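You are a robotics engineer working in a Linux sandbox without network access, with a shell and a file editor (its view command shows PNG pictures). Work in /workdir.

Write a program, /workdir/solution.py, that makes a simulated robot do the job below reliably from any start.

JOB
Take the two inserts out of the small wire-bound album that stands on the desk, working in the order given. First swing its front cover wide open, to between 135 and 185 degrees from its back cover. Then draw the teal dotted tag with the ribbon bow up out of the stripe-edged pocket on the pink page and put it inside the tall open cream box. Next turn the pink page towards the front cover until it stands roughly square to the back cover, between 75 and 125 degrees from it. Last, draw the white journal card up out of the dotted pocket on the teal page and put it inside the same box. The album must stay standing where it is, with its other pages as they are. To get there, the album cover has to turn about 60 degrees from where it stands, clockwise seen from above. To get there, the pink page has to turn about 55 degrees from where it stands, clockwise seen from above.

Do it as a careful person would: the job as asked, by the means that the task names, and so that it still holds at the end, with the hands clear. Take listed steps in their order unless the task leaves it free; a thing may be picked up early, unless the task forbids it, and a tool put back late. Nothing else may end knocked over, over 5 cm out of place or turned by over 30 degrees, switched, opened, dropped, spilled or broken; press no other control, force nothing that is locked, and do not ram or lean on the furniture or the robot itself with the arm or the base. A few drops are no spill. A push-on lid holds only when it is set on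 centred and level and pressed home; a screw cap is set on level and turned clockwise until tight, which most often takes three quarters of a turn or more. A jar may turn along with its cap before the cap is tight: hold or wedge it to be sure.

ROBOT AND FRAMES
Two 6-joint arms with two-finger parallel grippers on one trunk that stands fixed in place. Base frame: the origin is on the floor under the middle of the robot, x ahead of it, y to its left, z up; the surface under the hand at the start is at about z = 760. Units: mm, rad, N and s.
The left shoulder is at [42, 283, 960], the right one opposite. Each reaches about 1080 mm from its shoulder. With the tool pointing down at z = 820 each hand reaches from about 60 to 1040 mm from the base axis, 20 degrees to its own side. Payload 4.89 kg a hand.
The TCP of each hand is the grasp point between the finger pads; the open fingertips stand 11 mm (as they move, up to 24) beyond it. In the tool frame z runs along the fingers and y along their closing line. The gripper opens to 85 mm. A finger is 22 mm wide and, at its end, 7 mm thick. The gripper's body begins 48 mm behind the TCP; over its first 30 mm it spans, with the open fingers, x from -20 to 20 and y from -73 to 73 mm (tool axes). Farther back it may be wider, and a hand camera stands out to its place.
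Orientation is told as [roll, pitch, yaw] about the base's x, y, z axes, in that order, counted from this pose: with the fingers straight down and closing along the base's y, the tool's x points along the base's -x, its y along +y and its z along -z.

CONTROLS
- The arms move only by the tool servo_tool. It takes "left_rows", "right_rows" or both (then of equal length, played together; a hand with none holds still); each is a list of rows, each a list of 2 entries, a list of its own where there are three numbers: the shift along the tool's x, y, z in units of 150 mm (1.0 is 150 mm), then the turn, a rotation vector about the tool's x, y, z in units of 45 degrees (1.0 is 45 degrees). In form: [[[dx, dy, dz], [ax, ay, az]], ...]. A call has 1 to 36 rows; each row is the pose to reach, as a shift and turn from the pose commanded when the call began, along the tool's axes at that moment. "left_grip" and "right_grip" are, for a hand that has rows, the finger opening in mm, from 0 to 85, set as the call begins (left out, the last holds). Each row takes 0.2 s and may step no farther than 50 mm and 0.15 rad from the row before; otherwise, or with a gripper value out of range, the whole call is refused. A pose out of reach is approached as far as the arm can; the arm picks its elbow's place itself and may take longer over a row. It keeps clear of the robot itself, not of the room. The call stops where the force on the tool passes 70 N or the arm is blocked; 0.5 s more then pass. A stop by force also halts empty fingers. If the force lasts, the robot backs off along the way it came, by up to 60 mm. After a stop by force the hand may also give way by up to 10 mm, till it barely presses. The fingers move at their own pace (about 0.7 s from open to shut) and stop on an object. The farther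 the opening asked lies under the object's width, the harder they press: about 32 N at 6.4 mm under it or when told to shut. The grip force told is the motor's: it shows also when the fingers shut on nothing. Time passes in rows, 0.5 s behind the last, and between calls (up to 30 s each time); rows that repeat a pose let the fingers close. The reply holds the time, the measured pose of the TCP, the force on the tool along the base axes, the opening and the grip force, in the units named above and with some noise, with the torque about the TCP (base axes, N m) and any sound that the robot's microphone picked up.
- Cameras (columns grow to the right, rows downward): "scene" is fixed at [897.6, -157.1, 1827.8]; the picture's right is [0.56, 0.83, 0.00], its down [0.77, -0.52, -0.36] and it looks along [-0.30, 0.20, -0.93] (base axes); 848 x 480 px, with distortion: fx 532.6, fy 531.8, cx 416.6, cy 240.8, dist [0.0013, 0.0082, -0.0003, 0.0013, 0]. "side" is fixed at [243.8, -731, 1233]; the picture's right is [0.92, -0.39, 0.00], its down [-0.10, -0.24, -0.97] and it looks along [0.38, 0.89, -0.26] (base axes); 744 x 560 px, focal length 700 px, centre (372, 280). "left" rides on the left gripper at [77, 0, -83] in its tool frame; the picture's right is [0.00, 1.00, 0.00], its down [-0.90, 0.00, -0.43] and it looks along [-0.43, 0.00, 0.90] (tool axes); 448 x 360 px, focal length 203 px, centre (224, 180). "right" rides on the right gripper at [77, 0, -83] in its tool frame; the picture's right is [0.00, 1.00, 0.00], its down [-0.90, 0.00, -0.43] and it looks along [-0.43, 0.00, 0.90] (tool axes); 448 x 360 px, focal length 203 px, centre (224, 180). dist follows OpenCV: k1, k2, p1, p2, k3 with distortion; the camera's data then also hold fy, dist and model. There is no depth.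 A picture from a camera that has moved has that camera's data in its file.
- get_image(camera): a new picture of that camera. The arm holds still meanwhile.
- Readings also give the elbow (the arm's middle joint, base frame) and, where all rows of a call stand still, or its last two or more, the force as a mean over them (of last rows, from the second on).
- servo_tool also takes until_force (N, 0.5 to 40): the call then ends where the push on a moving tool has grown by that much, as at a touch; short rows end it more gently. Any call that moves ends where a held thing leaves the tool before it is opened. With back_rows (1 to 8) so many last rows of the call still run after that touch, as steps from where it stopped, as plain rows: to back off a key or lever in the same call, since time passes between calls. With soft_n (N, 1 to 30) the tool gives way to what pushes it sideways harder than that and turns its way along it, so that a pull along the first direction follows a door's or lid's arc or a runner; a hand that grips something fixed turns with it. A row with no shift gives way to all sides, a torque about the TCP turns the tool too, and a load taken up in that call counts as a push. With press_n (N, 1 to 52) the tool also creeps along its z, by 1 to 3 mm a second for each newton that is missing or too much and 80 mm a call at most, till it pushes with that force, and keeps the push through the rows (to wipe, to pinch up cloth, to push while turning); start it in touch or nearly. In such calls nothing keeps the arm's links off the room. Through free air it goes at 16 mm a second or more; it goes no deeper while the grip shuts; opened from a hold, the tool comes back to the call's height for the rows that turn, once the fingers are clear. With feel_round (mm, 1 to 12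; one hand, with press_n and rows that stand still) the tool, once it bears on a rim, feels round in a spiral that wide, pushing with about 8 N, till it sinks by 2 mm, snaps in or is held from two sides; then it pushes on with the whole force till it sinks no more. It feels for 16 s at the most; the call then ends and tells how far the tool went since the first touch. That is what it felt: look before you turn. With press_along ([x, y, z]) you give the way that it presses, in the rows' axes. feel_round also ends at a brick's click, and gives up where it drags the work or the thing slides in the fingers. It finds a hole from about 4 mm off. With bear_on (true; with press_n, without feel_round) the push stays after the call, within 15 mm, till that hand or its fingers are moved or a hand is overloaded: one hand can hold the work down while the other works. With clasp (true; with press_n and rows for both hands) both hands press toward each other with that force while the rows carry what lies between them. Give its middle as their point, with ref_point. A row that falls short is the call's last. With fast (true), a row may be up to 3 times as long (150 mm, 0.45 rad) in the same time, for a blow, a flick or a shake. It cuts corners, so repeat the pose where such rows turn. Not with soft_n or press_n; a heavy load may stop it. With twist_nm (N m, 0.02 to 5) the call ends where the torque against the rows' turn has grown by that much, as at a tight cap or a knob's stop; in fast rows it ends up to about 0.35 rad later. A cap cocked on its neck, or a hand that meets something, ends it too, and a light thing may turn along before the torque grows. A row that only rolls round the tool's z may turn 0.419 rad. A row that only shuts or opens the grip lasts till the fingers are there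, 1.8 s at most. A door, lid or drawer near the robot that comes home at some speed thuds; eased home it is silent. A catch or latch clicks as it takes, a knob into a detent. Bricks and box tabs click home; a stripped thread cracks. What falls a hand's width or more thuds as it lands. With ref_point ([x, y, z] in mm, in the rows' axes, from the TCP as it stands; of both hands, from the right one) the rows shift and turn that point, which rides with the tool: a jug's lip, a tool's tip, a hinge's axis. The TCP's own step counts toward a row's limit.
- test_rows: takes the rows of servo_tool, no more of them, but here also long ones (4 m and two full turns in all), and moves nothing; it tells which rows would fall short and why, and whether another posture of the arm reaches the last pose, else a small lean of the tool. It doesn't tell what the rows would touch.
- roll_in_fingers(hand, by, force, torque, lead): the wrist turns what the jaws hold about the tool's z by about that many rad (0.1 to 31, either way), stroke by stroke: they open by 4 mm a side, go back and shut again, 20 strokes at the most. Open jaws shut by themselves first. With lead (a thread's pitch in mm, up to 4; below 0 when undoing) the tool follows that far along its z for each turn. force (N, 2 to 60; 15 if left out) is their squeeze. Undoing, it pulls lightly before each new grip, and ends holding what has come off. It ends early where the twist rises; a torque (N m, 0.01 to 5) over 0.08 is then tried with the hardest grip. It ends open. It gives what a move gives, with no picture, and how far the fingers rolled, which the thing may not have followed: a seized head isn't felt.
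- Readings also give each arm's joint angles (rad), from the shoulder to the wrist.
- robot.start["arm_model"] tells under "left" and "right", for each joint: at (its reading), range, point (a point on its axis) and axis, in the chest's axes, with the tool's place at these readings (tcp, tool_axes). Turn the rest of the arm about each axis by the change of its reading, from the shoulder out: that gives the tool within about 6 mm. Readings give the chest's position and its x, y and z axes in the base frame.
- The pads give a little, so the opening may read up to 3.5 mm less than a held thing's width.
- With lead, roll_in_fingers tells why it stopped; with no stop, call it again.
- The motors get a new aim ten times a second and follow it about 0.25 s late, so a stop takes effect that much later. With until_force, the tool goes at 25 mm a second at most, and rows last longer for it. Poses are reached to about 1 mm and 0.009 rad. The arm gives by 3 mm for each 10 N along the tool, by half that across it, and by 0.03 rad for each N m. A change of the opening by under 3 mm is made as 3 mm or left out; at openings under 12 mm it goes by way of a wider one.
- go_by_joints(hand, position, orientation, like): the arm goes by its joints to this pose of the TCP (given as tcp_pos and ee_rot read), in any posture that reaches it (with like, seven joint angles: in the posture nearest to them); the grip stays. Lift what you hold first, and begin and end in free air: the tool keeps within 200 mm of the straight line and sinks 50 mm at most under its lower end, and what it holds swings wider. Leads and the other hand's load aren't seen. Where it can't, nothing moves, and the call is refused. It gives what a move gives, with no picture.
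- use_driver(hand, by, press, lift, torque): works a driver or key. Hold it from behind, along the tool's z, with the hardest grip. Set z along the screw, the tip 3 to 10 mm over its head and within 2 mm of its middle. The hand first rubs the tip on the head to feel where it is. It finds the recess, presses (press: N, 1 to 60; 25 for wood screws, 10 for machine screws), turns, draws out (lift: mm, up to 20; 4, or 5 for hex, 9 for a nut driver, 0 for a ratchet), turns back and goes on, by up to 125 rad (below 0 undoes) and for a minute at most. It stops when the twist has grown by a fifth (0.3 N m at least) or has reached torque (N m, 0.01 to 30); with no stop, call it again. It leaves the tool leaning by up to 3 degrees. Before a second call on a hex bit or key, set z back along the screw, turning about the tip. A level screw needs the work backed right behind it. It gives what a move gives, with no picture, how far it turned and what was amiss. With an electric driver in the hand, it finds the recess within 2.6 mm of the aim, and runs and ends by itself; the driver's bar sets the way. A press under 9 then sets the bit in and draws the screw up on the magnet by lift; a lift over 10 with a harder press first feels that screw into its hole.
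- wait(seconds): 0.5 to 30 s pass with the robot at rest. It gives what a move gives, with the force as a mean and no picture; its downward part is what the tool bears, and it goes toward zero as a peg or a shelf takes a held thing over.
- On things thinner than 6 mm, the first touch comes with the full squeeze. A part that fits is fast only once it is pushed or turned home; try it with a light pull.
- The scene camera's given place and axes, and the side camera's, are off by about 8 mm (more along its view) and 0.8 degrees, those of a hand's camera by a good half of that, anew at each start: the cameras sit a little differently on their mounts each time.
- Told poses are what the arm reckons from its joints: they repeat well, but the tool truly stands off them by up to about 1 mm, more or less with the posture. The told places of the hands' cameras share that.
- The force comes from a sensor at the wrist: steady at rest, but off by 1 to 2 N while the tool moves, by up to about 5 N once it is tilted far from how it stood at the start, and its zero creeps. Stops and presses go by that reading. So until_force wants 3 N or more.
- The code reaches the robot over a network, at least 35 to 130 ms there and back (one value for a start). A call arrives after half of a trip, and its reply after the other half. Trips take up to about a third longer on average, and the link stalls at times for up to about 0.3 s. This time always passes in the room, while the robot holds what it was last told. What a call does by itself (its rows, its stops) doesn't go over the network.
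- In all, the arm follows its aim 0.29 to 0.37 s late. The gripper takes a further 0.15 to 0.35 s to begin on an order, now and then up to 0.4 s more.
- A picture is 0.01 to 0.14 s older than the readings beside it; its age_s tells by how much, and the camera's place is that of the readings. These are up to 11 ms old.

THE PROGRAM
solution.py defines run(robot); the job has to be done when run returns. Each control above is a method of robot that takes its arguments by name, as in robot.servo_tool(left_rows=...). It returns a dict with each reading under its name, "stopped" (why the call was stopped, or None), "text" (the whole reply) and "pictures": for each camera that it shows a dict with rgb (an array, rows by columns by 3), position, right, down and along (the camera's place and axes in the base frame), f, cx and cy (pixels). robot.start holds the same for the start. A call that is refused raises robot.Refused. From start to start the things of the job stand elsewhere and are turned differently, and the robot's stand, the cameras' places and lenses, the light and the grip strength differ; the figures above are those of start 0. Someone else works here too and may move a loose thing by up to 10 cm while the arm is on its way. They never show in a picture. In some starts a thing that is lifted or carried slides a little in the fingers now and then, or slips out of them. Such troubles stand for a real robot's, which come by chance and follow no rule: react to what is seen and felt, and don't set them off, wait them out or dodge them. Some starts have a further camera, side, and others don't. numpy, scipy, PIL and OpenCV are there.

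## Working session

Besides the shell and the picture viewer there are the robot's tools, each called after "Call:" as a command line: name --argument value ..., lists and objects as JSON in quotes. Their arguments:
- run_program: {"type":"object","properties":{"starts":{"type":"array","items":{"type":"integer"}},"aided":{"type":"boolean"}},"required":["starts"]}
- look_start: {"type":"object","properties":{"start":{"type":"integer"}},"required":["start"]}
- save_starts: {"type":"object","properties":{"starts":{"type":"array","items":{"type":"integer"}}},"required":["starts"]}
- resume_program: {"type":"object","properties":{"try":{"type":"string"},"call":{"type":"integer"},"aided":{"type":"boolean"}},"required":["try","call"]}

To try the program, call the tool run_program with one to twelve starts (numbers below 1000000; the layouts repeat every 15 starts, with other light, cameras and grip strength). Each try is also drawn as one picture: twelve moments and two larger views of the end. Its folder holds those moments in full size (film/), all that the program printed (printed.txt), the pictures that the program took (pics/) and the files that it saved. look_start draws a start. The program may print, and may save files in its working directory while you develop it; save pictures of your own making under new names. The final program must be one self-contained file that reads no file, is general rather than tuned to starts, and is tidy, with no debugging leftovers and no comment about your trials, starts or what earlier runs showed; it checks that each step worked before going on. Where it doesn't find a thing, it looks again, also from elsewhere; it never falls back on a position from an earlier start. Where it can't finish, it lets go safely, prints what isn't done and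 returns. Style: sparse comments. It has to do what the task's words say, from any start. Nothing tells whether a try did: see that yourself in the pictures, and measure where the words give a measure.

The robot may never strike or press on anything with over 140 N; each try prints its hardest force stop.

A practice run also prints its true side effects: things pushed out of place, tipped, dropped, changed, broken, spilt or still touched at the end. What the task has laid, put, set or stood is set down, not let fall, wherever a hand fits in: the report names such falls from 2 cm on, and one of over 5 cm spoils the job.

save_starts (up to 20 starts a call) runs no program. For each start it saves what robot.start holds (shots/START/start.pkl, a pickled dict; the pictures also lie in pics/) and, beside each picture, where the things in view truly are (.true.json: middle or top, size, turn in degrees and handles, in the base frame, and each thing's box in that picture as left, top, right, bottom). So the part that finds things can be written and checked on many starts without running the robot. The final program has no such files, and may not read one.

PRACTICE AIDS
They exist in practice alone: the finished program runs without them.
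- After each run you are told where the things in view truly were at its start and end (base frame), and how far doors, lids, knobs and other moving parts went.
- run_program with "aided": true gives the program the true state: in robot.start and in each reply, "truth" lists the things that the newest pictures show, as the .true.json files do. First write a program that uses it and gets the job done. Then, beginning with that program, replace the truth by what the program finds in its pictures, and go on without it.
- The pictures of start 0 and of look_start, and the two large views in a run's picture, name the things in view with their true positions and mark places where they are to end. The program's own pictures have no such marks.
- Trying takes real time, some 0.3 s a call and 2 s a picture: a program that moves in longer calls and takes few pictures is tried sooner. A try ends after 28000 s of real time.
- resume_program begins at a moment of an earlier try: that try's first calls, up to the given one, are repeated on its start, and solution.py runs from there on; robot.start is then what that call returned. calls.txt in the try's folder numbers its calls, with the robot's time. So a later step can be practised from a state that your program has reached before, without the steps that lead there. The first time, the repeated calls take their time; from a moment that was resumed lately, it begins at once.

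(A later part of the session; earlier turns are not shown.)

```bash
cd /workdir; cat dev/p2_eyes.py
```

```text
class Shot:
    """A picture of the right hand's camera."""

    def __init__(self, picture, gap):
        self.rgb, self.f = picture['rgb'], picture['f']
        self.centre = np.array([picture['cx'], picture['cy']]) - 0.5
        self.told = np.array(picture['position'], float)
        self.axes = Rot.from_matrix(np.column_stack([picture[k] for k in ('right', 'down', 'along')])).as_matrix()
        self.clear = np.full(self.rgb.shape[:2], 255, np.uint8)
        outline = gripper_outline(gap)
        for side in (-1, 1):
            finger = outline[(side * outline[:, 1] > 0) & (outline[:, 2] > -70)]
            inner = np.column_stack([finger[:, 0], np.where(finger[:, 2] > -45, side * (gap / 2 - 3), 0), finger[:, 2]])
            for part in (finger[:, 2] > -45, finger[:, 2] < -35):
                pixels = self.pixels((np.vstack([finger[part], inner[part]]) - CAM_AT) @ CAM_AXES)
                cv2.fillConvexPoly(self.clear, cv2.convexHull(pixels.astype(np.int32)), 0)

    def pixels(self, points):
        return points[..., :2] / np.maximum(points[..., 2:], 1) * self.f + self.centre

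    def pose(self, mount):
        return self.told + self.axes @ mount[:3], self.axes @ Rot.from_rotvec(mount[3:]).as_matrix()

    @cached_property
    def features(self):
        grey = cv2.createCLAHE(2.0, (4, 4)).apply(cv2.cvtColor(self.rgb, cv2.COLOR_RGB2GRAY))
        sift = cv2.SIFT_create(1200, contrastThreshold=0.02, enable_precise_upscale=True)
        keys, looks = sift.detectAndCompute(grey, self.clear)
        if len(keys) < 2:
            return np.zeros((0, 3)), np.zeros((0, 128), np.float32)
        spots = (np.array([k.pt for k in keys]) - self.centre) / self.f
        return unit(np.column_stack([spots, np.ones(len(keys))])), np.sqrt(looks / looks.sum(1, keepdims=True))


def fit_mount(shots):
    """How the camera really sits on the hand: the shift and turn that make matching rays meet."""
    def misses(mount, pairs):
        poses, out = [shot.pose(mount) for shot in shots], []
        for i, j, a, b in pairs:
            base, a, b = unit(poses[j][0] - poses[i][0]), a @ poses[i][1].T, b @ poses[j][1].T
            na, nb = np.cross(base, a), np.cross(base, b)
            out.append((na * b).sum(1) / np.sqrt((na ** 2 + nb ** 2).sum(1)) * shots[i].f)
        return np.concatenate(out)

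    pairs = []
    for i, j in combinations(range(len(shots)), 2):
        (rays_a, looks_a), (rays_b, looks_b) = shots[i].features, shots[j].features
        if len(rays_a) and len(rays_b) and np.linalg.norm(shots[i].told - shots[j].told) > 30:
            matches = cv2.BFMatcher().knnMatch(looks_a, looks_b, k=2)
            index = np.array([(m.queryIdx, m.trainIdx) for m, n in matches if m.distance < 0.75 * n.distance], int)
            a, b = rays_a[index.reshape(-1, 2)[:, 0]], rays_b[index.reshape(-1, 2)[:, 1]]
            near = np.abs(misses(np.zeros(6), [(i, j, a, b)])) < 8
            if near.sum() > 5:
                pairs.append((i, j, a[near], b[near]))
    x, spread = np.zeros(6), np.array([3, 3, 3, 0.006, 0.006, 0.006])
    for width in (3, 1, 0.4) if pairs else ():
        def residuals(x):
            miss = misses(x * spread, pairs)
            return np.append(np.sign(miss) * np.sqrt(np.log1p((miss / width) ** 2)), x)
        x = least_squares(residuals, x).x
    return x * spread


class Plan:
    """Pictures laid on a level plane, telling how well they show a straight edge at that height."""

    def __init__(self, shots, mount, z, centre, reach, blur, steps=False, steep=1):
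        self.step, self.corner = blur / 1.5, np.array(centre[:2]) - reach
        x, y = (np.arange(0, 2 * r, self.step) for r in np.broadcast_to(reach, 2))
        points = np.dstack(np.meshgrid(x + self.corner[0], y + self.corner[1]) + (np.full((len(y), len(x)), z),))
        self.steps, self.steep, self.layers, self.maps = steps, steep, [], {}
        for shot in shots:
            at, axes = shot.pose(mount)
            pixels = shot.pixels((points - at) @ axes).astype(np.float32)
            image = np.log(cv2.remap(np.float32(shot.rgb), pixels, None, cv2.INTER_LINEAR, borderMode=cv2.BORDER_REPLICATE) + 12)
            seen = cv2.erode(cv2.remap(shot.clear, pixels, None, cv2.INTER_NEAREST), np.ones((7, 7))) > 0
            gy, gx = np.gradient(cv2.GaussianBlur(image, None, 1.5), axis=(0, 1))
            (xy, xx), (yy, _) = (np.gradient(g @ np.float32([0.6, 0.3, 0.1]), axis=(0, 1)) for g in (gx, gy))
            self.layers.append((seen, np.float32((points - at)[..., :2] / (at[2] - z)), gx, gy, xx, xy, yy))

    def evidence(self, direction):
        key = round(direction / 10) % 18
        if key not in self.maps:
            c, s, _ = heading(10 * key).tolist()
            total = count = 0
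            for seen, slant, gx, gy, xx, xy, yy in self.layers:
                ridge = 2 * c * s * xy - s * s * xx - c * c * yy - abs(2 * c * s * xy + c * c * xx + s * s * yy)
                strength = np.maximum(ridge, 0) / 0.05
                if self.steps:
                    step = np.linalg.norm(c * gy - s * gx, axis=2) - np.linalg.norm(c * gx + s * gy, axis=2)
                    strength += np.maximum(step, 0) / 0.15
                weight = seen / (1 + (slant @ np.float32([-s, c]) / self.steep) ** 2)
                total, count = total + weight * strength / (1 + strength), count + weight
            self.maps[key] = ((total + 0.01) / (count + 0.1)).astype(np.float32)
        return self.maps[key]

    def support(self, origins, direction, span, offset):
        """The mean evidence on a stretch of line that is placed from each of the origins."""
        line = np.linspace(*span, int((span[1] - span[0]) / self.step / 4))[:, None] * heading(direction)
        line = (line + offset * heading(direction - 90))[:, :2] - self.corner
        spots = np.float32(origins / self.step)[:, None] + np.float32(line / self.step)
        return cv2.remap(self.evidence(direction), spots, None, cv2.INTER_LINEAR).mean(1)


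def lattice(centre, reach, step):
    x, y = (np.arange(-r, r + step / 2, step) for r in np.broadcast_to(reach, 2))
    return np.dstack(np.meshgrid(x, y)).reshape(-1, 2) + centre[:2]


def best_fan(plan, pivots, backs, angles):
    """The album whose top edges show best, among the pivots, the back cover's headings and the leaves' angle ranges."""
    step, total, fans = backs[1] - backs[0], 0, {}
    for leaf, (least, most) in {'back': (0, 0), **angles}.items():
        width = int((most - least) / step) + 1
        directions = backs[0] - most + step * np.arange(len(backs) + width - 1)
        seen = np.array([plan.support(pivots, d, (20, 178), LEAF_N[leaf]) for d in directions])
        total = total + np.log(maximum_filter1d(seen, width, axis=0)[width // 2:][:len(backs)])
        fans[leaf] = directions, seen, width
    i, j = np.unravel_index(np.argmax(total), total.shape)
    found = {leaf: (seen[i:i + width, j].max(), directions[i + seen[i:i + width, j].argmax()])
             for leaf, (directions, seen, width) in fans.items()}
    return Album(flat(pivots[j]), {leaf: d for leaf, (_, d) in found.items()}), [v for v, _ in found.values()]


def rect_scores(plan, half, centres, yaws):
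    return np.array([gmean([plan.support(centres, yaw + 90 * k, (-half[k], half[k]), side * half[1 - k])
                            for k in (0, 1) for side in (-1, 1)]) for yaw in yaws])


def best_rect(scores, centres, yaws):
    i, j = np.unravel_index(np.argmax(scores), scores.shape)
    return Rect(flat(centres[j]), yaws[i]), scores[i, j]


def around(value, spread, step):
    return value + np.arange(-spread, spread + step / 2, step)


def rough_album(shots, mount, centre, reach, backs, split):
    """The front cover is sought at more than the split angle, the pink page at less."""
    plan = Plan(shots, mount, LEAF_TOP, centre, np.add(reach, 190), 3.5)
    album, seen = best_fan(plan, lattice(centre, reach, 5), backs, {'cover': (split, 195), 'pink': (25, split), 'teal': (4, 18)})
    log('rough', album.pivot[:2].round(), np.round(seen, 2))
    return album if gmean(seen) > 0.22 else None


def leaves_in_order(plan, album):
    """The angles of the three best edges before the gold page, named by their order."""
    angles, leaves = np.arange(5, 196, 0.5), ('teal', 'pink', 'cover')
    teal, pink, cover = (np.concatenate([plan.support(album.pivot[None, :2], album.headings['back'] - a, (20, 178), LEAF_N[leaf])
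                                         for a in angles]) for leaf in leaves)
    apart = angles[:, None] - angles >= 7
    below, above = apart * teal, apart.T * cover
    best = np.argmax(below.max(1) * pink * above.max(1))
    return dict(zip(leaves, angles[[below[best].argmax(), best, above[best].argmax()]]))


def find_album(shots, mount, last):
    split = (last.angle('cover') + last.angle('pink')) / 2
    album = rough_album(shots, mount, last.pivot, 110, around(last.headings['back'], 21, 1.5), split)
    if album is None:
        return None
    plan, gold = Plan(shots, mount, LEAF_TOP, album.pivot, 200, 1.3, steep=0.3), {'gold': (1, 4.2)}
    angles = {leaf: (album.angle(leaf) - 8, album.angle(leaf) + 8) for leaf in ('cover', 'pink')}
    album, _ = best_fan(plan, lattice(album.pivot, 12, 1.5), around(album.headings['back'], 9, 0.4),
                        {**angles, 'teal': (5, 22), **gold})
    angles = {leaf: (a - 1.5, a + 1.5) for leaf, a in leaves_in_order(plan, album).items()}
    album, seen = best_fan(plan, lattice(album.pivot, 2.4, 0.4), around(album.headings['back'], 0.9, 0.15), {**angles, **gold})
    log('fine', np.round(seen, 2))
    return album if min(seen) > 0.18 and gmean(seen) > 0.27 else None


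def fit_rect(shots, mount, outline, rect):
    half, z = outline
    poses = lattice(rect.centre, 8, 1), np.append(around(rect.yaw, 4, 0.5), around(rect.yaw + 90, 4, 0.5))
    return best_rect(rect_scores(Plan(shots, mount, z, rect.centre, 140, 1.5, steps=True), half, *poses), *poses)


def find_rect(shots, mount, outline, centre, reach, least=0.3, earlier=None):
    """The rectangle that shows best; one that the earlier pictures show too does not count."""
    (half, z), poses = outline, (lattice(centre, reach, 5), np.arange(0, 180, 3))

    def scores(pictures):
        return rect_scores(Plan(pictures, mount, z, centre, np.add(reach, 130), 3.5, steps=True), half, *poses)

    rough, _ = best_rect(scores(shots) - (scores(earlier) if earlier else 0), *poses)
    rect, seen = fit_rect(shots, mount, outline, rough)
    log('rect', z, rect.centre[:2], rect.yaw, round(_, 2), round(seen, 2))
    return rect if seen > least else None


def find_edge(shots, mount):
    """A point of the desk's front edge and the heading from there onto the desk."""
    plan = Plan(shots, mount, DESK, EDGE_REGION[0], np.add(EDGE_REGION[1], (70, 320)), 2.5, steps=True)
    origins, yaws = lattice(*EDGE_REGION, 1), around(0, 10, 0.25)
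    edge, seen = best_rect(np.array([plan.support(origins, yaw + 90, (-300, 300), 0) for yaw in yaws]), origins, yaws)
    log('edge', edge.centre[:2], edge.yaw, round(seen, 2))
    return edge if seen > 0.16 else None


def changed_floor(before, after, mount, box):
    """The area of the box's floor that differs between two pictures taken from the same place."""
    at, axes = after.pose(mount)
    spots = lattice(np.zeros(2), BOX_HALF - 8, 2) @ box.axes.T + box.centre + BOX_FLOOR * UP
    u, v = np.clip(after.pixels((spots - at) @ axes), 0, np.array(after.clear.shape[::-1]) - 1).astype(int).T
    change = cv2.GaussianBlur(np.log((after.rgb + 12.0) / (before.rgb + 12.0)), None, 2)
    change = np.abs(change - np.median(change, axis=(0, 1))).max(2)
    return 4 * np.count_nonzero((change[v, u] > 0.12) & (after.clear[v, u] > 0))
```

```bash
cd /workdir; sed -n 1,420p dev/p3_job.py
```

```text
def between(keys, counts):
    """Evenly spaced values from each key to the next."""
    return [v for a, b, n in zip(keys, keys[1:], counts) for v in np.linspace(a, b, n + 1)[1:]]


def tag_path(album):
    s, z = TAG['corner']
    heights = [z] + between((z, z + 8, TAG['mouth'] + 14), (5, 20))
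    return [Sheet(album, TAG, (s, h)).hold(*TAG['strip']) for h in heights]


def propping_path(album):
    """Lifts the card, tips it and rests its bottom edge on the pocket's inner end, one corner staying inside."""
    (s, z), top, (inward, up, lean) = CARD['corner'], CARD['mouth'] - 13, CARD['strip']
    rest = [CARD['pocket'][0], CARD['mouth']] + 62 * heading(-24)[:2]
    keys = [(s, z, 0, 0), (s, top - 8, 0, 0), (s, top, 15, 15), (s - 22, top, 15, 15), (*rest, 24, 17)]
    return [Sheet(album, CARD, (s, z), tilt).hold(inward, up, lean + turn)
            for s, z, tilt, turn in keys[:1] + between(keys, (7, 4, 5, 5))]


def propped_card(album, lift=0, turn=0):
    """The card standing on a corner between the two ends of its pocket."""
    (inner, outer), (cos, sin, _) = CARD['pocket'], heading(CARD['propped'])
    corner = inner + (outer - inner) * cos * cos, CARD['mouth'] - (outer - inner) * cos * sin + lift
    return Sheet(album, CARD, corner, CARD['propped'] + turn)


def card_path(album):
    inward, up, lean = CARD['deep']
    keys = [(0, 0), (20, 0), (60, 12)]
    return [propped_card(album, lift, turn).hold(inward, up, lean + turn) for lift, turn in keys[:1] + between(keys, (4, 8))]


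class Job:
    def __init__(self, robot):
        self.robot, self.state = robot, dict(robot.start)
        self.left, self.right = Hand(robot, self.state, 'left'), Hand(robot, self.state, 'right')
        self.mount = self.album = self.box = self.edge = self.desk_shots = None
        self.carried = self.corners = None
        self.steadied = False

    # Looking

    def look(self):
        self.check_held()
        self.state.update(self.robot.get_image(camera='right'))
        keep(self)
        return Shot(self.state['pictures']['right'], self.right.gap)

    def view(self, at, target, roll):
        H = self.right
        H.move(*H.aim_camera(np.array(at), np.array(target), roll), grip=None if self.carried else 85)
        return self.look()

    def view_album(self, angle, r, z, roll, aim):
        direction = self.album.headings['back'] - angle
        return self.view(self.album.point(direction, r, 0, z), self.album.point(direction, aim, 0, LEAF_TOP - 65), roll)

    def survey(self):
        self.left.move(LEFT_REST)
        wide = [self.look()] + [self.view(*view) for view in DESK_VIEWS[:2]]
        for view in DESK_VIEWS[2:]:
            wide.append(self.view(*view))
            self.album = rough_album(wide, fit_mount(wide), *ALBUM_REGION, around(270, 70, 2), split=72)
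            compare(self)
            if self.album:
                near = [self.view_album(*view) for view in SURVEY_VIEWS]
                self.mount = fit_mount(wide + near)
                self.album = find_album(near, self.mount, self.album)
                compare(self)
            if self.album:
                self.desk_shots = wide
                self.box = find_rect(wide, self.mount, RIM_OUTLINE, *BOX_REGION) or self.seek_box()
                compare(self, 'box')
                return
        raise Failed('the album was not found')

    def measure_album(self):
        self.right.rise(LEAF_TOP + 100)
        shots = [self.view_album(*view) for view in CHECK_VIEWS[:2]]
        for view in CHECK_VIEWS[2:]:
            shots.append(self.view_album(*view))
            album = find_album(shots, self.mount, self.album)
            if album:
                self.album = album
                compare(self)
                return
        raise Failed('the album was lost from sight')

    def seek_box(self):
        self.right.rise(BOX_RIM + 190)
        views = DESK_VIEWS
        if self.box:
            rim = self.box.centre + BOX_RIM * UP
            views = [(rim + 360 * UP, rim + 110 * heading(side), roll) for side, roll in ((0, -0.3), (90, 1.3))] + views
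        shots = [self.view(*views[0])]
        for view in views[1:]:
            shots.append(self.view(*view))
            box = find_rect(shots, self.mount, RIM_OUTLINE, *BOX_REGION)
            if box:
                return box
        raise Failed('the box was not found')

    def measure_box(self, p, R):
        """Looks from beside the given pose, so that the fingers hide none of the rim."""
        ray, to_rim = R @ CAM_AXES @ [0, -0.31, 1], self.box.centre + BOX_RIM * UP - p - R @ CAM_AT
        self.right.move(p + to_rim - ray * to_rim[2] / ray[2], R)
        self.box = find_rect([self.look()], self.mount, RIM_OUTLINE, self.box.centre, 130) or self.seek_box()
        compare(self, 'box')

    # Turning leaves

    def push_leaf(self, H, leaf, angle):
        """Pushes a leaf round by its top edge with the shut fingers; only their tips go into a narrow gap."""
        album = self.album
        start, end = album.headings[leaf], album.headings['back'] - angle
        way = np.sign(start - end)
        narrow = any(0 < way * (other - start) < 28 for other in album.headings.values())
        s, depth, space = (172, 7, 4) if narrow else (150, 14, 14)
        outline = gripper_outline(0) - [0, 0, TIP]

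        def section(direction, lean, roll):
            """The pushing point, the tool's axes and how far the fingers extend ahead of their tips."""
            point = album.point(direction, s, LEAF_N[leaf], LEAF_TOP - depth)
            z = -np.cos(np.radians(lean)) * UP - np.sin(np.radians(lean)) * unit(flat(H.shoulder - point))
            R = H.rolled(point, z, roll)
            body = outline @ R.T
            return point, R, body[body[:, 2] < depth] @ heading(direction - 90) * way

        def pose(direction, lean, clear, lift=0):
            roll = 0 if H is self.left else np.pi / 2
            if narrow:
                roll = min(roll + np.linspace(-1, 1, 11), key=lambda r: np.ptp(section(start, lean, r)[2]))
            point, R, ahead = section(direction, lean, roll)
            return point - TIP * R[:, 2] - (ahead.max() + clear) * way * heading(direction - 90) + lift * UP, R

        lean = next((a for a in range(0, 60, 5)
                     if H.reaches(*pose(start, a, space, 40)) and H.reaches(*pose(end, a, 0, 40))), None)
        if lean is None:
            raise Failed(f'the {leaf} leaf is out of reach')
        log('push', leaf, 'narrow', narrow, 'lean', lean, 'roll', round(H.roll(*pose(start, lean, 0)), 2), 'width', np.ptp(section(start, lean, H.roll(*pose(start, lean, 0)))[2]).round())
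        H.go(*pose(start, lean, space, 90), grip=0)
        H.go(*pose(start, lean, space, 38))
        if not H.move(*pose(start, lean, space), step=5, until_force=4):
            H.follow([pose(start, lean, c) for c in between((space, 0), [4])] +
                     [pose(d, lean, 0) for d in between((start, end), [int(abs(start - end) / 2) + 3])])
            H.follow([pose(end, lean, c) for c in between((0, space * 0.7), [2])])
        H.rise(LEAF_TOP + 120)

    def turn_leaf(self, leaf, goal=None):
        aim, least, most = goal or GOALS[leaf]
        for _ in range(4):
            if least <= self.album.angle(leaf) <= most:
                return
            if leaf == 'cover':
                self.right.back_off(150, 70)
                self.push_leaf(self.left, leaf, aim)
                self.left.move(LEFT_REST)
            else:
                self.push_leaf(self.right, leaf, aim)
            self.album = self.album.turned(leaf, aim - self.album.angle(leaf))
            self.measure_album()
        if not least <= self.album.angle(leaf) <= most:
            raise Failed(f'the {leaf} leaf stands at {self.album.angle(leaf):.0f} degrees')

    def steady_album(self):
        """The left hand bears down on the back leaves beside the hinge and stays there."""
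        H = self.left
        for _ in range(3):
            back = self.album.headings['back']
            R = leaning(back - 165, 35) @ Rot.from_euler('z', -90, degrees=True).as_matrix()
            p = self.album.point(back - 4, 22, -6, LEAF_TOP) - TIP * R[:, 2] + 6.5 * np.sign(R[2, 1]) * R[:, 1]
            self.right.back_off(60, 30)
            H.rise(LEAF_TOP + 110)
            H.go(p + 70 * UP, R, grip=0)
            H.go(p + 7 * UP, R, step=20)
            self.steadied = bool(H.move(p - 6 * UP, R, step=1.5, until_force=3))
            log('hold', (H.p - p).round(1))
            if self.steadied:
                H.follow([(H.p, H.R)] * 8, press_n=14, bear_on=True, press_along=(H.R.T @ -UP).tolist())
            else:
                H.rise(LEAF_TOP + 110)
                H.move(LEFT_REST)
            self.measure_album()
            if self.steadied:
                return
        raise Failed('the left hand did not meet the top of the album')

    def release_album(self):
        if self.steadied:
            self.steadied = False
            self.left.move(self.left.p + 8 * UP, step=1.5)
            self.left.rise(LEAF_TOP + 110)
            self.left.move(LEFT_REST)

    # Drawing the inserts

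    def holds(self, spec):
        return spec['thick'][0] < self.right.gap < spec['thick'][1]

    def settle(self, spec, rest):
        """Shifts the shut fingers across the page till the insert no longer presses on its pocket."""
        H, start = self.right, self.right.p
        front = heading(self.album.headings[spec['leaf']] - 90)
        for _ in range(3):
            push = (H.force() - rest) @ front
            log('null', push.round(2))
            if abs(push) < 0.7:
                break
            H.move(H.p + np.clip(push / 1.3, -2, 2) * front)
        self.album = Album(self.album.pivot + (H.p - start) @ front * front, self.album.headings)

    def pinch_strip(self, spec, paths):
        """Pinches the strip of an insert that shows above its page; returns how far above the plan, or None."""
        H, leaf, (inward, up, lean) = self.right, spec['leaf'], spec['strip']
        twist = next((a for a in range(26) if H.reaches(*Sheet(self.album, spec).hold(inward, up + 10, lean, a))), None)
        give = next((a for a in np.arange(0, 14, 0.5) if all(
            H.reaches(*pose) for path in paths for pose in path(self.album.turned(leaf, a)))), None)
        if twist is None or give is None:
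            raise Failed(f'the {spec["name"]} is out of reach')
        log(spec['name'], 'twist', twist, 'give', give)
        if give <= 1.5 and twist <= 2:
            give = twist = 0

        def pose(height, turn=0, askew=None):
            return Sheet(self.album.turned(leaf, turn), spec).hold(inward, up + height, lean, twist if askew is None else askew)

        if np.linalg.norm(H.p - pose(0)[0]) > 100:
            H.go(*pose(110), grip=spec['opening'])
            H.go(*pose(50))
        above = 0
        for _ in range(7):
            H.grip(spec['opening'])
            if H.p[2] > pose(25)[0][2]:
                H.move(*pose(20), step=5, until_force=3)
            if H.move(*pose(above), step=2.5, until_force=3):
                log('touch', (H.p - pose(0)[0]).round(1))
                return None
            rest = H.force()
            H.grip(0)
            log('shut', above, H.gap, (H.p - H.aim[0]).round(1))
            if H.gap > spec['thick'][0] and give + twist > 0:
                # With the pads askew the insert binds, so its page gives a little toward the arm.
                H.follow([pose(above, give * k, twist * (1 - k)) for k in np.linspace(0, 1, 11)[1:]])
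                self.album, give, twist = self.album.turned(leaf, give), 0, 0
            elif self.holds(spec):
                self.settle(spec, rest)
                return above
            else:
                above += 1.0 if H.gap > spec['thick'][0] else -1.6
                if above < -4:
                    break
        return None

    def lift(self, spec, path, above=0, least_gap=0):
        """Lifts a pinched insert; one that catches or is left hanging by its very edge is lowered again."""
        H = self.right
        stopped = H.follow([(H.within_reach(p + above * UP, R), R) for p, R in path[1:]], until_force=5)
        slide(self, spec['name'], 'lifted')
        if self.holds(spec) and (stopped or H.gap < least_gap):
            H.move(*path[0], step=5, until_force=3)
            return False
        return self.holds(spec)

    def look_again(self, spec):
        self.right.grip(spec['opening'])
        self.measure_album()

    def draw_tag(self):
        for _ in range(12):
            above = self.pinch_strip(TAG, [tag_path])
            if above is None:
                self.look_again(TAG)
                continue
            corners = (Sheet(self.album, TAG).corners - self.right.p) @ self.right.R
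            slide(self, 'tag', 'pinched')
            path, least_gap = tag_path(self.album), min(self.right.gap - 0.25, TAG['firm'])
            if self.lift(TAG, path[:-5], above, least_gap) and self.lift(TAG, path[:1] + path[-5:], above):
                return corners
        raise Lost('the tag did not come out')

    def pinch_propped_card(self):
        H, (p, R) = self.right, card_path(self.album)[0]
        H.grip(CARD['opening'])
        if np.linalg.norm(H.p - p) > 100:
            H.go(p + 110 * UP, R)
            H.go(p + 50 * UP, R)
        if H.move(p, R, step=4, until_force=3):
            log('touch deep', (H.p - p).round(1))
            return False
        rest = H.force()
        H.grip(0)
        slide(self, 'card', 'deep')
        if self.holds(CARD):
            self.settle(CARD, rest)
        return self.holds(CARD)

    def draw_card(self):
        """Too little of the card shows to carry it by, so it is first propped up in its pocket and taken again."""
        moved = False
        for _ in range(16):
            if moved and self.pinch_propped_card():
                corners = (propped_card(self.album).corners - self.right.p) @ self.right.R
                if self.lift(CARD, card_path(self.album)):
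                    return corners
                continue
            above = self.pinch_strip(CARD, [propping_path, card_path])
            if above is None:
                self.look_again(CARD)
            else:
                moved = True
                slide(self, 'card', 'pinched')
                self.right.follow([(self.right.within_reach(p + above * UP, R), R)
                                   for p, R in propping_path(self.album)[1:]], until_force=5)
                slide(self, 'card', 'propped')
        raise Lost('the card did not come out')

    # Putting them in the box

    def box_pose(self, spec, corners):
        """The pose that stands an insert across the middle of the box's floor, as far from the walls as reach allows."""
        H, box, options = self.right, self.box, []
        for side, askew, upright in product((-90, 90), range(-30, 31, 5), range(0, 25, 4)):
            R = Rot.from_rotvec(heading(box.yaw + 90) * np.radians(spec['box_tilt'])).as_matrix()
            R = R @ leaning(box.yaw + side + askew, spec['box_lean'] - upright)
            held, body = corners @ R.T, gripper_outline(H.gap + 9) @ R.T
            z = BOX_FLOOR - held[:, 2].min()
            inside = np.vstack([held, body[body[:, 2] + z < BOX_RIM + 5]]) @ box.axes
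            p = box.centre - box.axes @ (inside.max(0) + inside.min(0)) / 2 + z * UP
            room = min(BOX_HALF - BOX_WALL - np.ptp(inside, axis=0) / 2)
            if room > 4 and H.reaches(p, R) and H.reaches(p + 205 * UP, R):
                options.append((min(room, 10) - (abs(askew) + upright) / 10 - abs(H.roll(p, R) - 1) / 10, p, R))
        if not options:
            raise Failed('the box is out of reach')
        _, p, R = max(options, key=lambda option: option[0])
        log('room', round(_, 1), 'roll', round(H.roll(p, R), 2))
        return p, R

    def check_held(self):
        if self.carried and self.right.gap <= EMPTY_GAP:
            slide(self, self.carried['name'], 'check')
            name, self.carried = self.carried['name'], None
            raise Lost(f'the {name} fell out of the fingers')

    def stand_down(self, z):
        """Lowers the carried insert till it bears on something; tells whether it did so before the tool got to z."""
        H = self.right
        rest = H.force()
        H.move(flat(H.p) + z * UP, step=1.5, until_force=3)
        for _ in range(8):
            f = H.force() - rest
            log('floor', round(H.p[2] - z, 1), f.round(1))
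            if f[2] > 1.2:
                return True
            H.move(H.p - 0.7 * UP)
        return False

    def leave_in_box(self, spec, p, R):
        """Lowers the insert to the floor and lets go; tells whether it got there."""
        H, mouth = self.right, p + (BOX_RIM - BOX_FLOOR - 15) * UP
        if H.move(mouth, R, step=5, until_force=4):
            return False
        before = self.look()
        if fit_rect([before], self.mount, RIM_OUTLINE, self.box)[1] < 0.18:
            return False
        down = not H.move(p + 25 * UP, R, step=5, until_force=4) and self.stand_down(p[2] - 10)
        slide(self, spec['name'], 'check')
        if H.gap <= EMPTY_GAP:
            print(f'The {spec["name"]} left the fingers early, inside the box.')
        elif not down:
            return False
        H.grip(H.gap + 9)
        self.carried = None
        H.move(mouth, R, step=20)
        if changed_floor(before, self.look(), self.mount, self.box) < 500:
            raise Failed(f'the {spec["name"]} is not to be seen in the box')
        return True

    def put_in_box(self, spec, corners):
        H, over = self.right, (BOX_RIM - BOX_FLOOR + 40) * UP
        self.carried, self.corners = spec, corners
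        H.rise(BOX_RIM + 35 + np.linalg.norm(corners, axis=1).max(), step=30)
        for _ in range(6):
            self.check_held()
            seen_at, (p, R) = self.box.centre, self.box_pose(spec, corners)
            self.measure_box(p + over, R)
            if np.linalg.norm(self.box.centre - seen_at) > 25:
                continue
            p, R = self.box_pose(spec, corners)
            done = not H.move(p + over, R) and self.leave_in_box(spec, p, R)
            H.rise((p + over)[2], step=20)
            if done:
                return
            log('early touch', (H.p - p).round(1))
        raise Failed(f'the {spec["name"]} did not get down to the floor of the box')

    # Fetching an insert that has slipped out

    def clearance(self, points):
        leaves = [Rect(self.album.point(d, 95, 0, 0), d).distance(points, (100, 10), LEAF_TOP) for d in self.album.headings.values()]
        return np.min([self.box.distance(points, BOX_HALF, BOX_RIM)] + leaves, axis=0)

    def arm_clearance(self, poses, gap):
        H, filled = self.right, np.vstack([gripper_outline(gap)[::3] * (k, k, 1) for k in (0.25, 0.5, 0.75, 1)])
        if not all(H.reaches(p, R) for p, R in poses):
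            return -np.inf
        hand, wrist = [p + filled @ R.T for p, R in poses], [between(H.wrist(p, R), (5, 5)) for p, R in poses]
        return min(self.clearance(np.array(hand)).min(), self.clearance(np.array(wrist)).min() - WRIST_RADIUS)

    def look_down(self, spot, side, away):
        self.right.rise(BOX_RIM + 70)
        return self.view(flat(spot) + away * heading(side) + (DESK + 360) * UP, flat(spot) + DESK * UP, 0.5)

    def find_fallen(self, spec, near):
        """Looks from several sides, then closely at what may be the insert."""
        for side, away in [(180, 30)] + [(side, 190) for side in (0, 90, 180, 270)]:
            shot = self.look_down(near, side, away)
            seen = find_rect([shot], self.mount, spec['outline'], near, 280, least=0.32, earlier=self.desk_shots)
```

```bash
cd /workdir; sed -n '421,$p' dev/p3_job.py; cat dev/dbg.py dev/drop.py dev/build.sh dev/final.py dev/flog.sh
```

```text
            if seen and np.linalg.norm(seen.centre - flat(near)) + away > 80:
                seen = find_rect([self.look_down(seen.centre, side, 30)], self.mount, spec['outline'], seen.centre, 15)
            if seen:
                return seen
        return None

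    def ledge_path(self, spec, lying):
        """Comes down beside the desk and in over the jutting end of an insert; the pads close on its faces."""
        edge, across = self.edge, lying.axes[:, 1]
        R = leaning(edge.yaw + 110, 72) @ Rot.from_euler('z', 90, degrees=True).as_matrix()
        end = lying.centre - spec['outline'][0][0] * lying.axes[:, 0]
        p = end - across * (26 + (end - edge.centre) @ edge.axes[:, 0]) / (across @ edge.axes[:, 0]) + (DESK + 5) * UP
        behind = p + 42 * heading(edge.yaw + 110)
        return [(flat(behind) + (BOX_RIM + 50) * UP, R), (behind, R), (p, R)]

    def ledge_place(self, spec, start, margin):
        """Where a side-on push from the start leaves an insert jutting out; None if the hand has no room there."""
        edge, push = self.edge, heading(self.edge.yaw + LEDGE_TURN - 90)
        inside = (start - edge.centre) @ edge.axes[:, 0]
        place = Rect(start + push * (LEDGE_INSIDE - inside) / (push @ edge.axes[:, 0]), edge.yaw + LEDGE_TURN)
        room = min(self.clearance(np.array([start, place.centre])).min() - 78, self.arm_clearance(self.ledge_path(spec, place)[1:], 34))
        return place if inside < 110 and room > margin else None

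    def next_stop(self, spec, start):
        """The next stop on a way, with one bend at most, to where the last push can begin; best left of the box."""
        def cost(a, b):
            crowding = np.maximum(118 - self.clearance(np.linspace(a, b, 12)), 0) / 20
            return np.linalg.norm(b - a, axis=-1) * (1 + crowding ** 2).mean(0)

        spots = lattice(np.array([200, 0]), (140, 280), 20)
        bends = self.edge.centre + spots @ self.edge.axes.T
        goals = np.array([spot for spot in bends[spots[:, 0] == 60] if self.ledge_place(spec, spot, 22)])
        if not len(goals):
            raise Failed("there is no room at the desk's edge")
        straight = cost(start, goals)[None]
        bent = cost(start, bends)[:, None] + cost(bends[:, None], goals[None]) + 60
        costs = np.vstack([straight, bent]) + 300 * (goals[:, 1] < self.box.centre[1])
        i, j = np.unravel_index(np.argmin(costs), costs.shape)
        way = (bends[i - 1] if i else goals[j]) - start
        return start + way * 220 / max(np.linalg.norm(way), 220)

    def shove(self, spec, lying, turn, to):
        """Straddles a lying insert, turns it and pushes it side-on; without room for that, the shut fingers drag it."""
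        H, way = self.right, to - lying.centre

        def path(R, turn, way, count):
            turns = [Rot.from_euler('z', a, degrees=True).as_matrix() @ R for a in np.linspace(0, turn, count)]
            stations = [(0, R) for R in turns] + [(k, turns[-1]) for k in np.linspace(0, 1, count)]
            return [(lying.centre + k * way + DESK * UP - TIP * R[:, 2], R) for k, R in stations]

        play = spec['straddle'] / 2 - spec['outline'][0][1]
        options = [(85, leaning(lying.yaw + side, 0), turn, way + play * way / max(np.linalg.norm(way), 1)) for side in (0, 180)]
        options += [(0, leaning(side, lean), 0, way * 110 / max(np.linalg.norm(way), 110))
                    for lean in (0, 15, 30, 40) for side in range(0, 360, 20)]
        gap, R, turn, way = next((option for least in (10, 4) for option in options
                                  if self.arm_clearance(path(*option[1:], 5), option[0]) > least), [None] * 4)
        if gap is None:
            raise Failed(f'the fallen {spec["name"]} is out of reach')
        poses = path(R, turn, way, 15)
        p = poses[0][0]
        log('shove', lying.centre[:2].round(), lying.yaw, 'to', to[:2].round(), 'turn', round(turn), 'gap', gap, 'lean', R[2, 2].round(2))
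        H.go(flat(p) + (BOX_RIM + 50) * UP, R, grip=gap)
        if not H.move(p + 25 * UP, R, step=15) and H.move(p - 22 * UP, R, step=3, until_force=3):
            log('   touch', (H.p - p).round(1))
            H.follow([(H.p, R)] * 6 + [(q + (H.p - p)[2] * UP, R) for q, R in poses], grip=min(gap, spec['straddle']),
                     press_n=4 if gap else 13, until_force=20 if gap else 35, press_along=(R.T @ -UP).tolist())
            H.move(H.p + 15 * UP, grip=gap, step=3)

    def pinch_at_ledge(self, spec, lying):
        """Lifts an insert that juts out over the edge; returns its corners in the tool's frame, or None."""
        H, (above, behind, (p, R)) = self.right, self.ledge_path(spec, lying)
        high = flat(p) + 50 * self.edge.axes[:, 0] + (BOX_RIM + 160) * UP
        upright = high, H.rolled(high, -UP, H.roll(p, R))
        H.go(*upright, grip=34)
        H.go(*above)
        if not (H.move(*behind, step=5, until_force=5) or H.move(p, R, step=4, until_force=4)):
            H.grip(0)
        slide(self, spec['name'], 'ledge')
        if H.gap > 25:
            H.move(*behind, step=10)
        H.rise(DESK + 60, step=5)
        H.rise(BOX_RIM + 60)
        slide(self, spec['name'], 'raised')
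        H.move(*upright)
        spots = np.array(list(product((-1, 1), repeat=2))) * spec['outline'][0] @ lying.axes.T + lying.centre - flat(p)
        return spots @ np.column_stack([R[:, 0], 0 * UP, unit(flat(R[:, 2]))]) if EMPTY_GAP < H.gap < 25 else None

    def fetch(self, spec):
        """A flat insert can't be pinched off the desk, so it is slid part way over the front edge and taken there."""
        H, name, near = self.right, spec['name'], self.right.p
        self.release_album()
        H.rise(BOX_RIM + 130)
        self.edge = (find_edge(self.desk_shots, self.mount) or
                     find_edge([self.look_down(EDGE_REGION[0], side, 90) for side in (0, 180)], self.mount))
        for _ in range(18):
            over_box = self.box.centre + (BOX_RIM + 130) * UP
            H.rise(over_box[2])
            self.measure_box(over_box, H.rolled(over_box, -UP, 0.5))
            lying = self.find_fallen(spec, near)
            if self.box.distance(lying.centre if lying else flat(near), BOX_HALF, BOX_RIM) <= (0 if lying else 30):
                print(f'The {name} slipped out of the fingers into the box.')
                return
            if not (lying and self.edge):
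                raise Failed(f"the {name} is not in the fingers, and it or the desk's edge is not to be seen")
            place = self.ledge_place(spec, lying.centre, 10)
            near = place.centre if place else self.next_stop(spec, lying.centre)
            way = near - lying.centre
            turn = line_turn((place.yaw if place else np.degrees(np.arctan2(way[1], way[0])) + 90) - lying.yaw)
            if not place or abs(turn) > 14 or np.linalg.norm(way) > 5:
                self.shove(spec, lying, turn, near)
                continue
            corners = self.pinch_at_ledge(spec, Rect(lying.centre, place.yaw - turn))
            if corners is not None:
                try:
                    return self.put_in_box(spec, corners)
                except Lost:
                    near = H.p
        raise Failed(f'the {name} could not be taken off the desk')

    # The whole job

    def stow(self, spec, draw):
        self.steady_album()
        try:
            self.put_in_box(spec, draw())
        except Lost:
            self.fetch(spec)
        self.release_album()
        self.measure_album()

    def check_leaves(self, teal):
        self.turn_leaf('teal', (teal, 0, teal + 3))
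        for leaf in GOALS:
            self.turn_leaf(leaf)

    def let_go(self):
        """Frees both hands and draws them back; a carried insert is first stood on the desk, away from the box."""
        H = self.right
        if self.carried:
            self.release_album()
            R = leaning(self.album.headings['teal'], 20)
            z = DESK - (self.corners @ R.T)[:, 2].min()
            spots = [self.album.point(self.album.headings['back'] - angle, 260, 0, z) for angle in (30, 55, 80, 105)]
            p = max(spots, key=lambda spot: np.linalg.norm(spot - self.box.centre))
            H.rise(BOX_RIM + 180)
            H.move(flat(p) + H.p[2] * UP, R)
            H.move(p - 10 * UP, R, step=4, until_force=3)
        H.grip(min(H.gap + 12, 85))
        H.rise(BOX_RIM + 100, step=15)
        self.release_album()
        H.back_off(120, 50)

    def work(self):
        steps = {'opening the front cover': lambda: self.turn_leaf('cover'),
                 'putting the tag in the box': lambda: self.stow(TAG, self.draw_tag),
                 'turning the pink page': lambda: self.turn_leaf('pink'),
                 'putting the journal card in the box': lambda: self.stow(CARD, self.draw_card),
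                 'checking the leaves at the end': lambda: self.check_leaves(teal)}
        try:
            self.survey()
            teal = self.album.angle('teal')
            for name in list(steps):
                steps[name]()
                del steps[name]
        except (Failed, self.robot.Refused) as trouble:
            print(f'Stopped because {trouble}. Not done: {"; ".join(steps)}.')
        self.let_go()


def run(robot):
    Job(robot).work()

import pickle, inspect, builtins
SHOTS, KNOWN = [], {}
_f = open('log.txt', 'w')
def log(*a): _f.write(' '.join(map(str, a)) + '\n'); _f.flush()
def note(job):
    for t in job.state.get('truth', []): KNOWN[t['name']] = t
def slide(job, name, tag):
    t = [t for t in job.state.get('truth', []) if name in t['name'] and 'size' in t and ('journal' in t['name'] or 'dotted tag' in t['name'])]
    H = job.right
    log('   slide', name, tag, 't', job.state['t'], *((((np.array(t[0]['centre']) - H.p) @ H.R).round(0), 'foot', t[0]['foot_top_z'][0], 'tilt', t[0]['tilt']) if t else ()), 'z', H.p[2], 'gap', H.gap, job.state['right_contact_force'], (job.state['stopped'] or '').replace('(right hand)', '')[11:50])
def keep(job):
    note(job)
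    st = [f.function for f in inspect.stack()[2:6] if f.function not in ('view', 'view_album', '<listcomp>')]
    SHOTS.append(dict(cam='right', tag=st[0] + str(len(SHOTS)), pic=job.state['pictures']['right'], known=dict(KNOWN), state={k: v for k, v in job.state.items() if k != 'pictures'}))
def compare(job, what='album'):
    note(job); k = KNOWN
    if what == 'box':
        t = k.get('photo box')
        if t: log('   boxerr', (job.box.centre[:2] - t['centre'][:2]).round(1), round((job.box.yaw - t['yaw'] + 90) % 180 - 90, 1), 'at', t['centre'])
    elif job.album:
        A = job.album
        log('   album t', job.state['t'], A.pivot[:2].round(1), round(A.headings['back'], 1), np.round([A.angle(l) for l in A.headings][1:], 1))
        if 'album cover' in k and 'pink page' in k:
            a = dict(cover=k['album cover']['now'], pink=k['pink page']['now'], teal=k.get('teal page', dict(now=6.8))['now'], back=0)
            T = Album(flat(k['album cover']['pivot']), {n: 280.2 - v for n, v in a.items()})
            e = [(A.point(A.headings[l], s, 0, 0) - T.point(T.headings[l], s, 0, 0)) @ heading(T.headings[l] - 90) for l, s in (('pink', 85), ('teal', 158))]
            log('   alberr', (A.pivot - T.pivot)[:2].round(1), np.array([A.headings[l] - T.headings[l] for l in a]).round(1), 'lat', np.round(e, 1))
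def after(job):
    job.look(); log('   after', [(t['name'], t['centre'], t['tilt']) for t in job.state.get('truth', []) if t['name'] in ('dotted tag', 'journal card', 'photo box')])
_run = run
def run(robot):
    for t in robot.start.get('truth', []): KNOWN[t['name']] = t
    try: _run(robot)
    finally: pickle.dump(SHOTS, open('shots.pkl', 'wb'))
_follow = Hand.follow
def follow(self, poses, grip=None, **o):
    s = _follow(self, poses, grip, **o)
    if s and 'changed by' not in s and 'left the tool' not in s:
        log('STOP', self.name, [f.function for f in inspect.stack()[1:4]], self.state['t'], self.p, self.state[self.name + '_contact_force'], s[:150])
    return s
Hand.follow = follow

# Test harness: lets go of an insert after a distance that depends on the start.
import zlib
_put, _fol = Job.put_in_box, Hand.follow
DROP = dict(left=None)
def put_in_box(self, spec, corners):
    if spec is WHICH and DROP['left'] is None:
        p, R = self.box_pose(spec, corners)
        total = np.linalg.norm((p - self.right.p)[:2])
        DROP['left'] = 100 + 0.85 * total * (zlib.crc32(self.robot.start['pictures']['right']['rgb'].tobytes()) % 100) / 100
        print('drop after', round(DROP['left']), 'of', round(total + 100))
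    return _put(self, spec, corners)
def follow(self, poses, grip=None, **o):
    if self.name == 'right' and DROP['left'] is not None and DROP['left'] >= 0:
        last = self.p
        for i, (p, R) in enumerate(poses):
            DROP['left'] -= np.linalg.norm(p - last); last = p
            if DROP['left'] < 0:
                _fol(self, poses[:i + 1], grip, **o)
                _fol(self, [(self.p, self.R)] * 3, 14)
                _fol(self, [(self.p, self.R)] * 3, 0)
                return 'the held thing left the tool'
    return _fol(self, poses, grip, **o)
Job.put_in_box, Hand.follow = put_in_box, follow
_find = Job.find_fallen
def find(self, spec, near):
    t = _find(self, spec, near); k = KNOWN['dotted tag' if spec is TAG else 'journal card']
    log('   near', np.round(near[:2]), 'found', t and (t.centre[:2].round(), t.yaw), 'true', k['centre'], k['yaw'], k['tilt'], 'box', self.box.centre[:2], 't', self.state['t'])
    return t
Job.find_fallen = find
_turn = Job.turn_leaf
def turn(self, leaf, goal=None):
    if leaf == 'pink' and WHICH is TAG: raise Failed('test over')
    return _turn(self, leaf, goal)
Job.turn_leaf = turn
cd /workdir && cat dev/p1_motion.py dev/p2_eyes.py dev/p3_job.py dev/dbg.py > solution.py && python -m py_compile solution.py && echo built
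import re
s=''.join(open(f'/workdir/dev/{n}.py').read() for n in ('p1_motion','p2_eyes','p3_job'))
s=''.join(l for l in s.splitlines(True) if not re.match(r'\s*(log|slide|keep|compare|after)\(',l))
open('/workdir/solution.py','w').write(s.rstrip()+'\n')
compile(s,'solution.py','exec'); print('final',s.count('\n'),'lines; longest',max(map(len,s.splitlines())))
for s in "$@"; do echo == $s; sed -n '/slide .* check/,$p' /workdir/runs/$s/log.txt | grep -v '^rect\|boxerr\|^miss\|^rough\|^fine\|^room\|^floor\|alberr\|^null\|^push\|^hold\|^edge' | sed 's/array//g; s/np.float64//g; s/[][()]//g; s/  */ /g' | cut -c1-150 | head -${N:-30}; done
```

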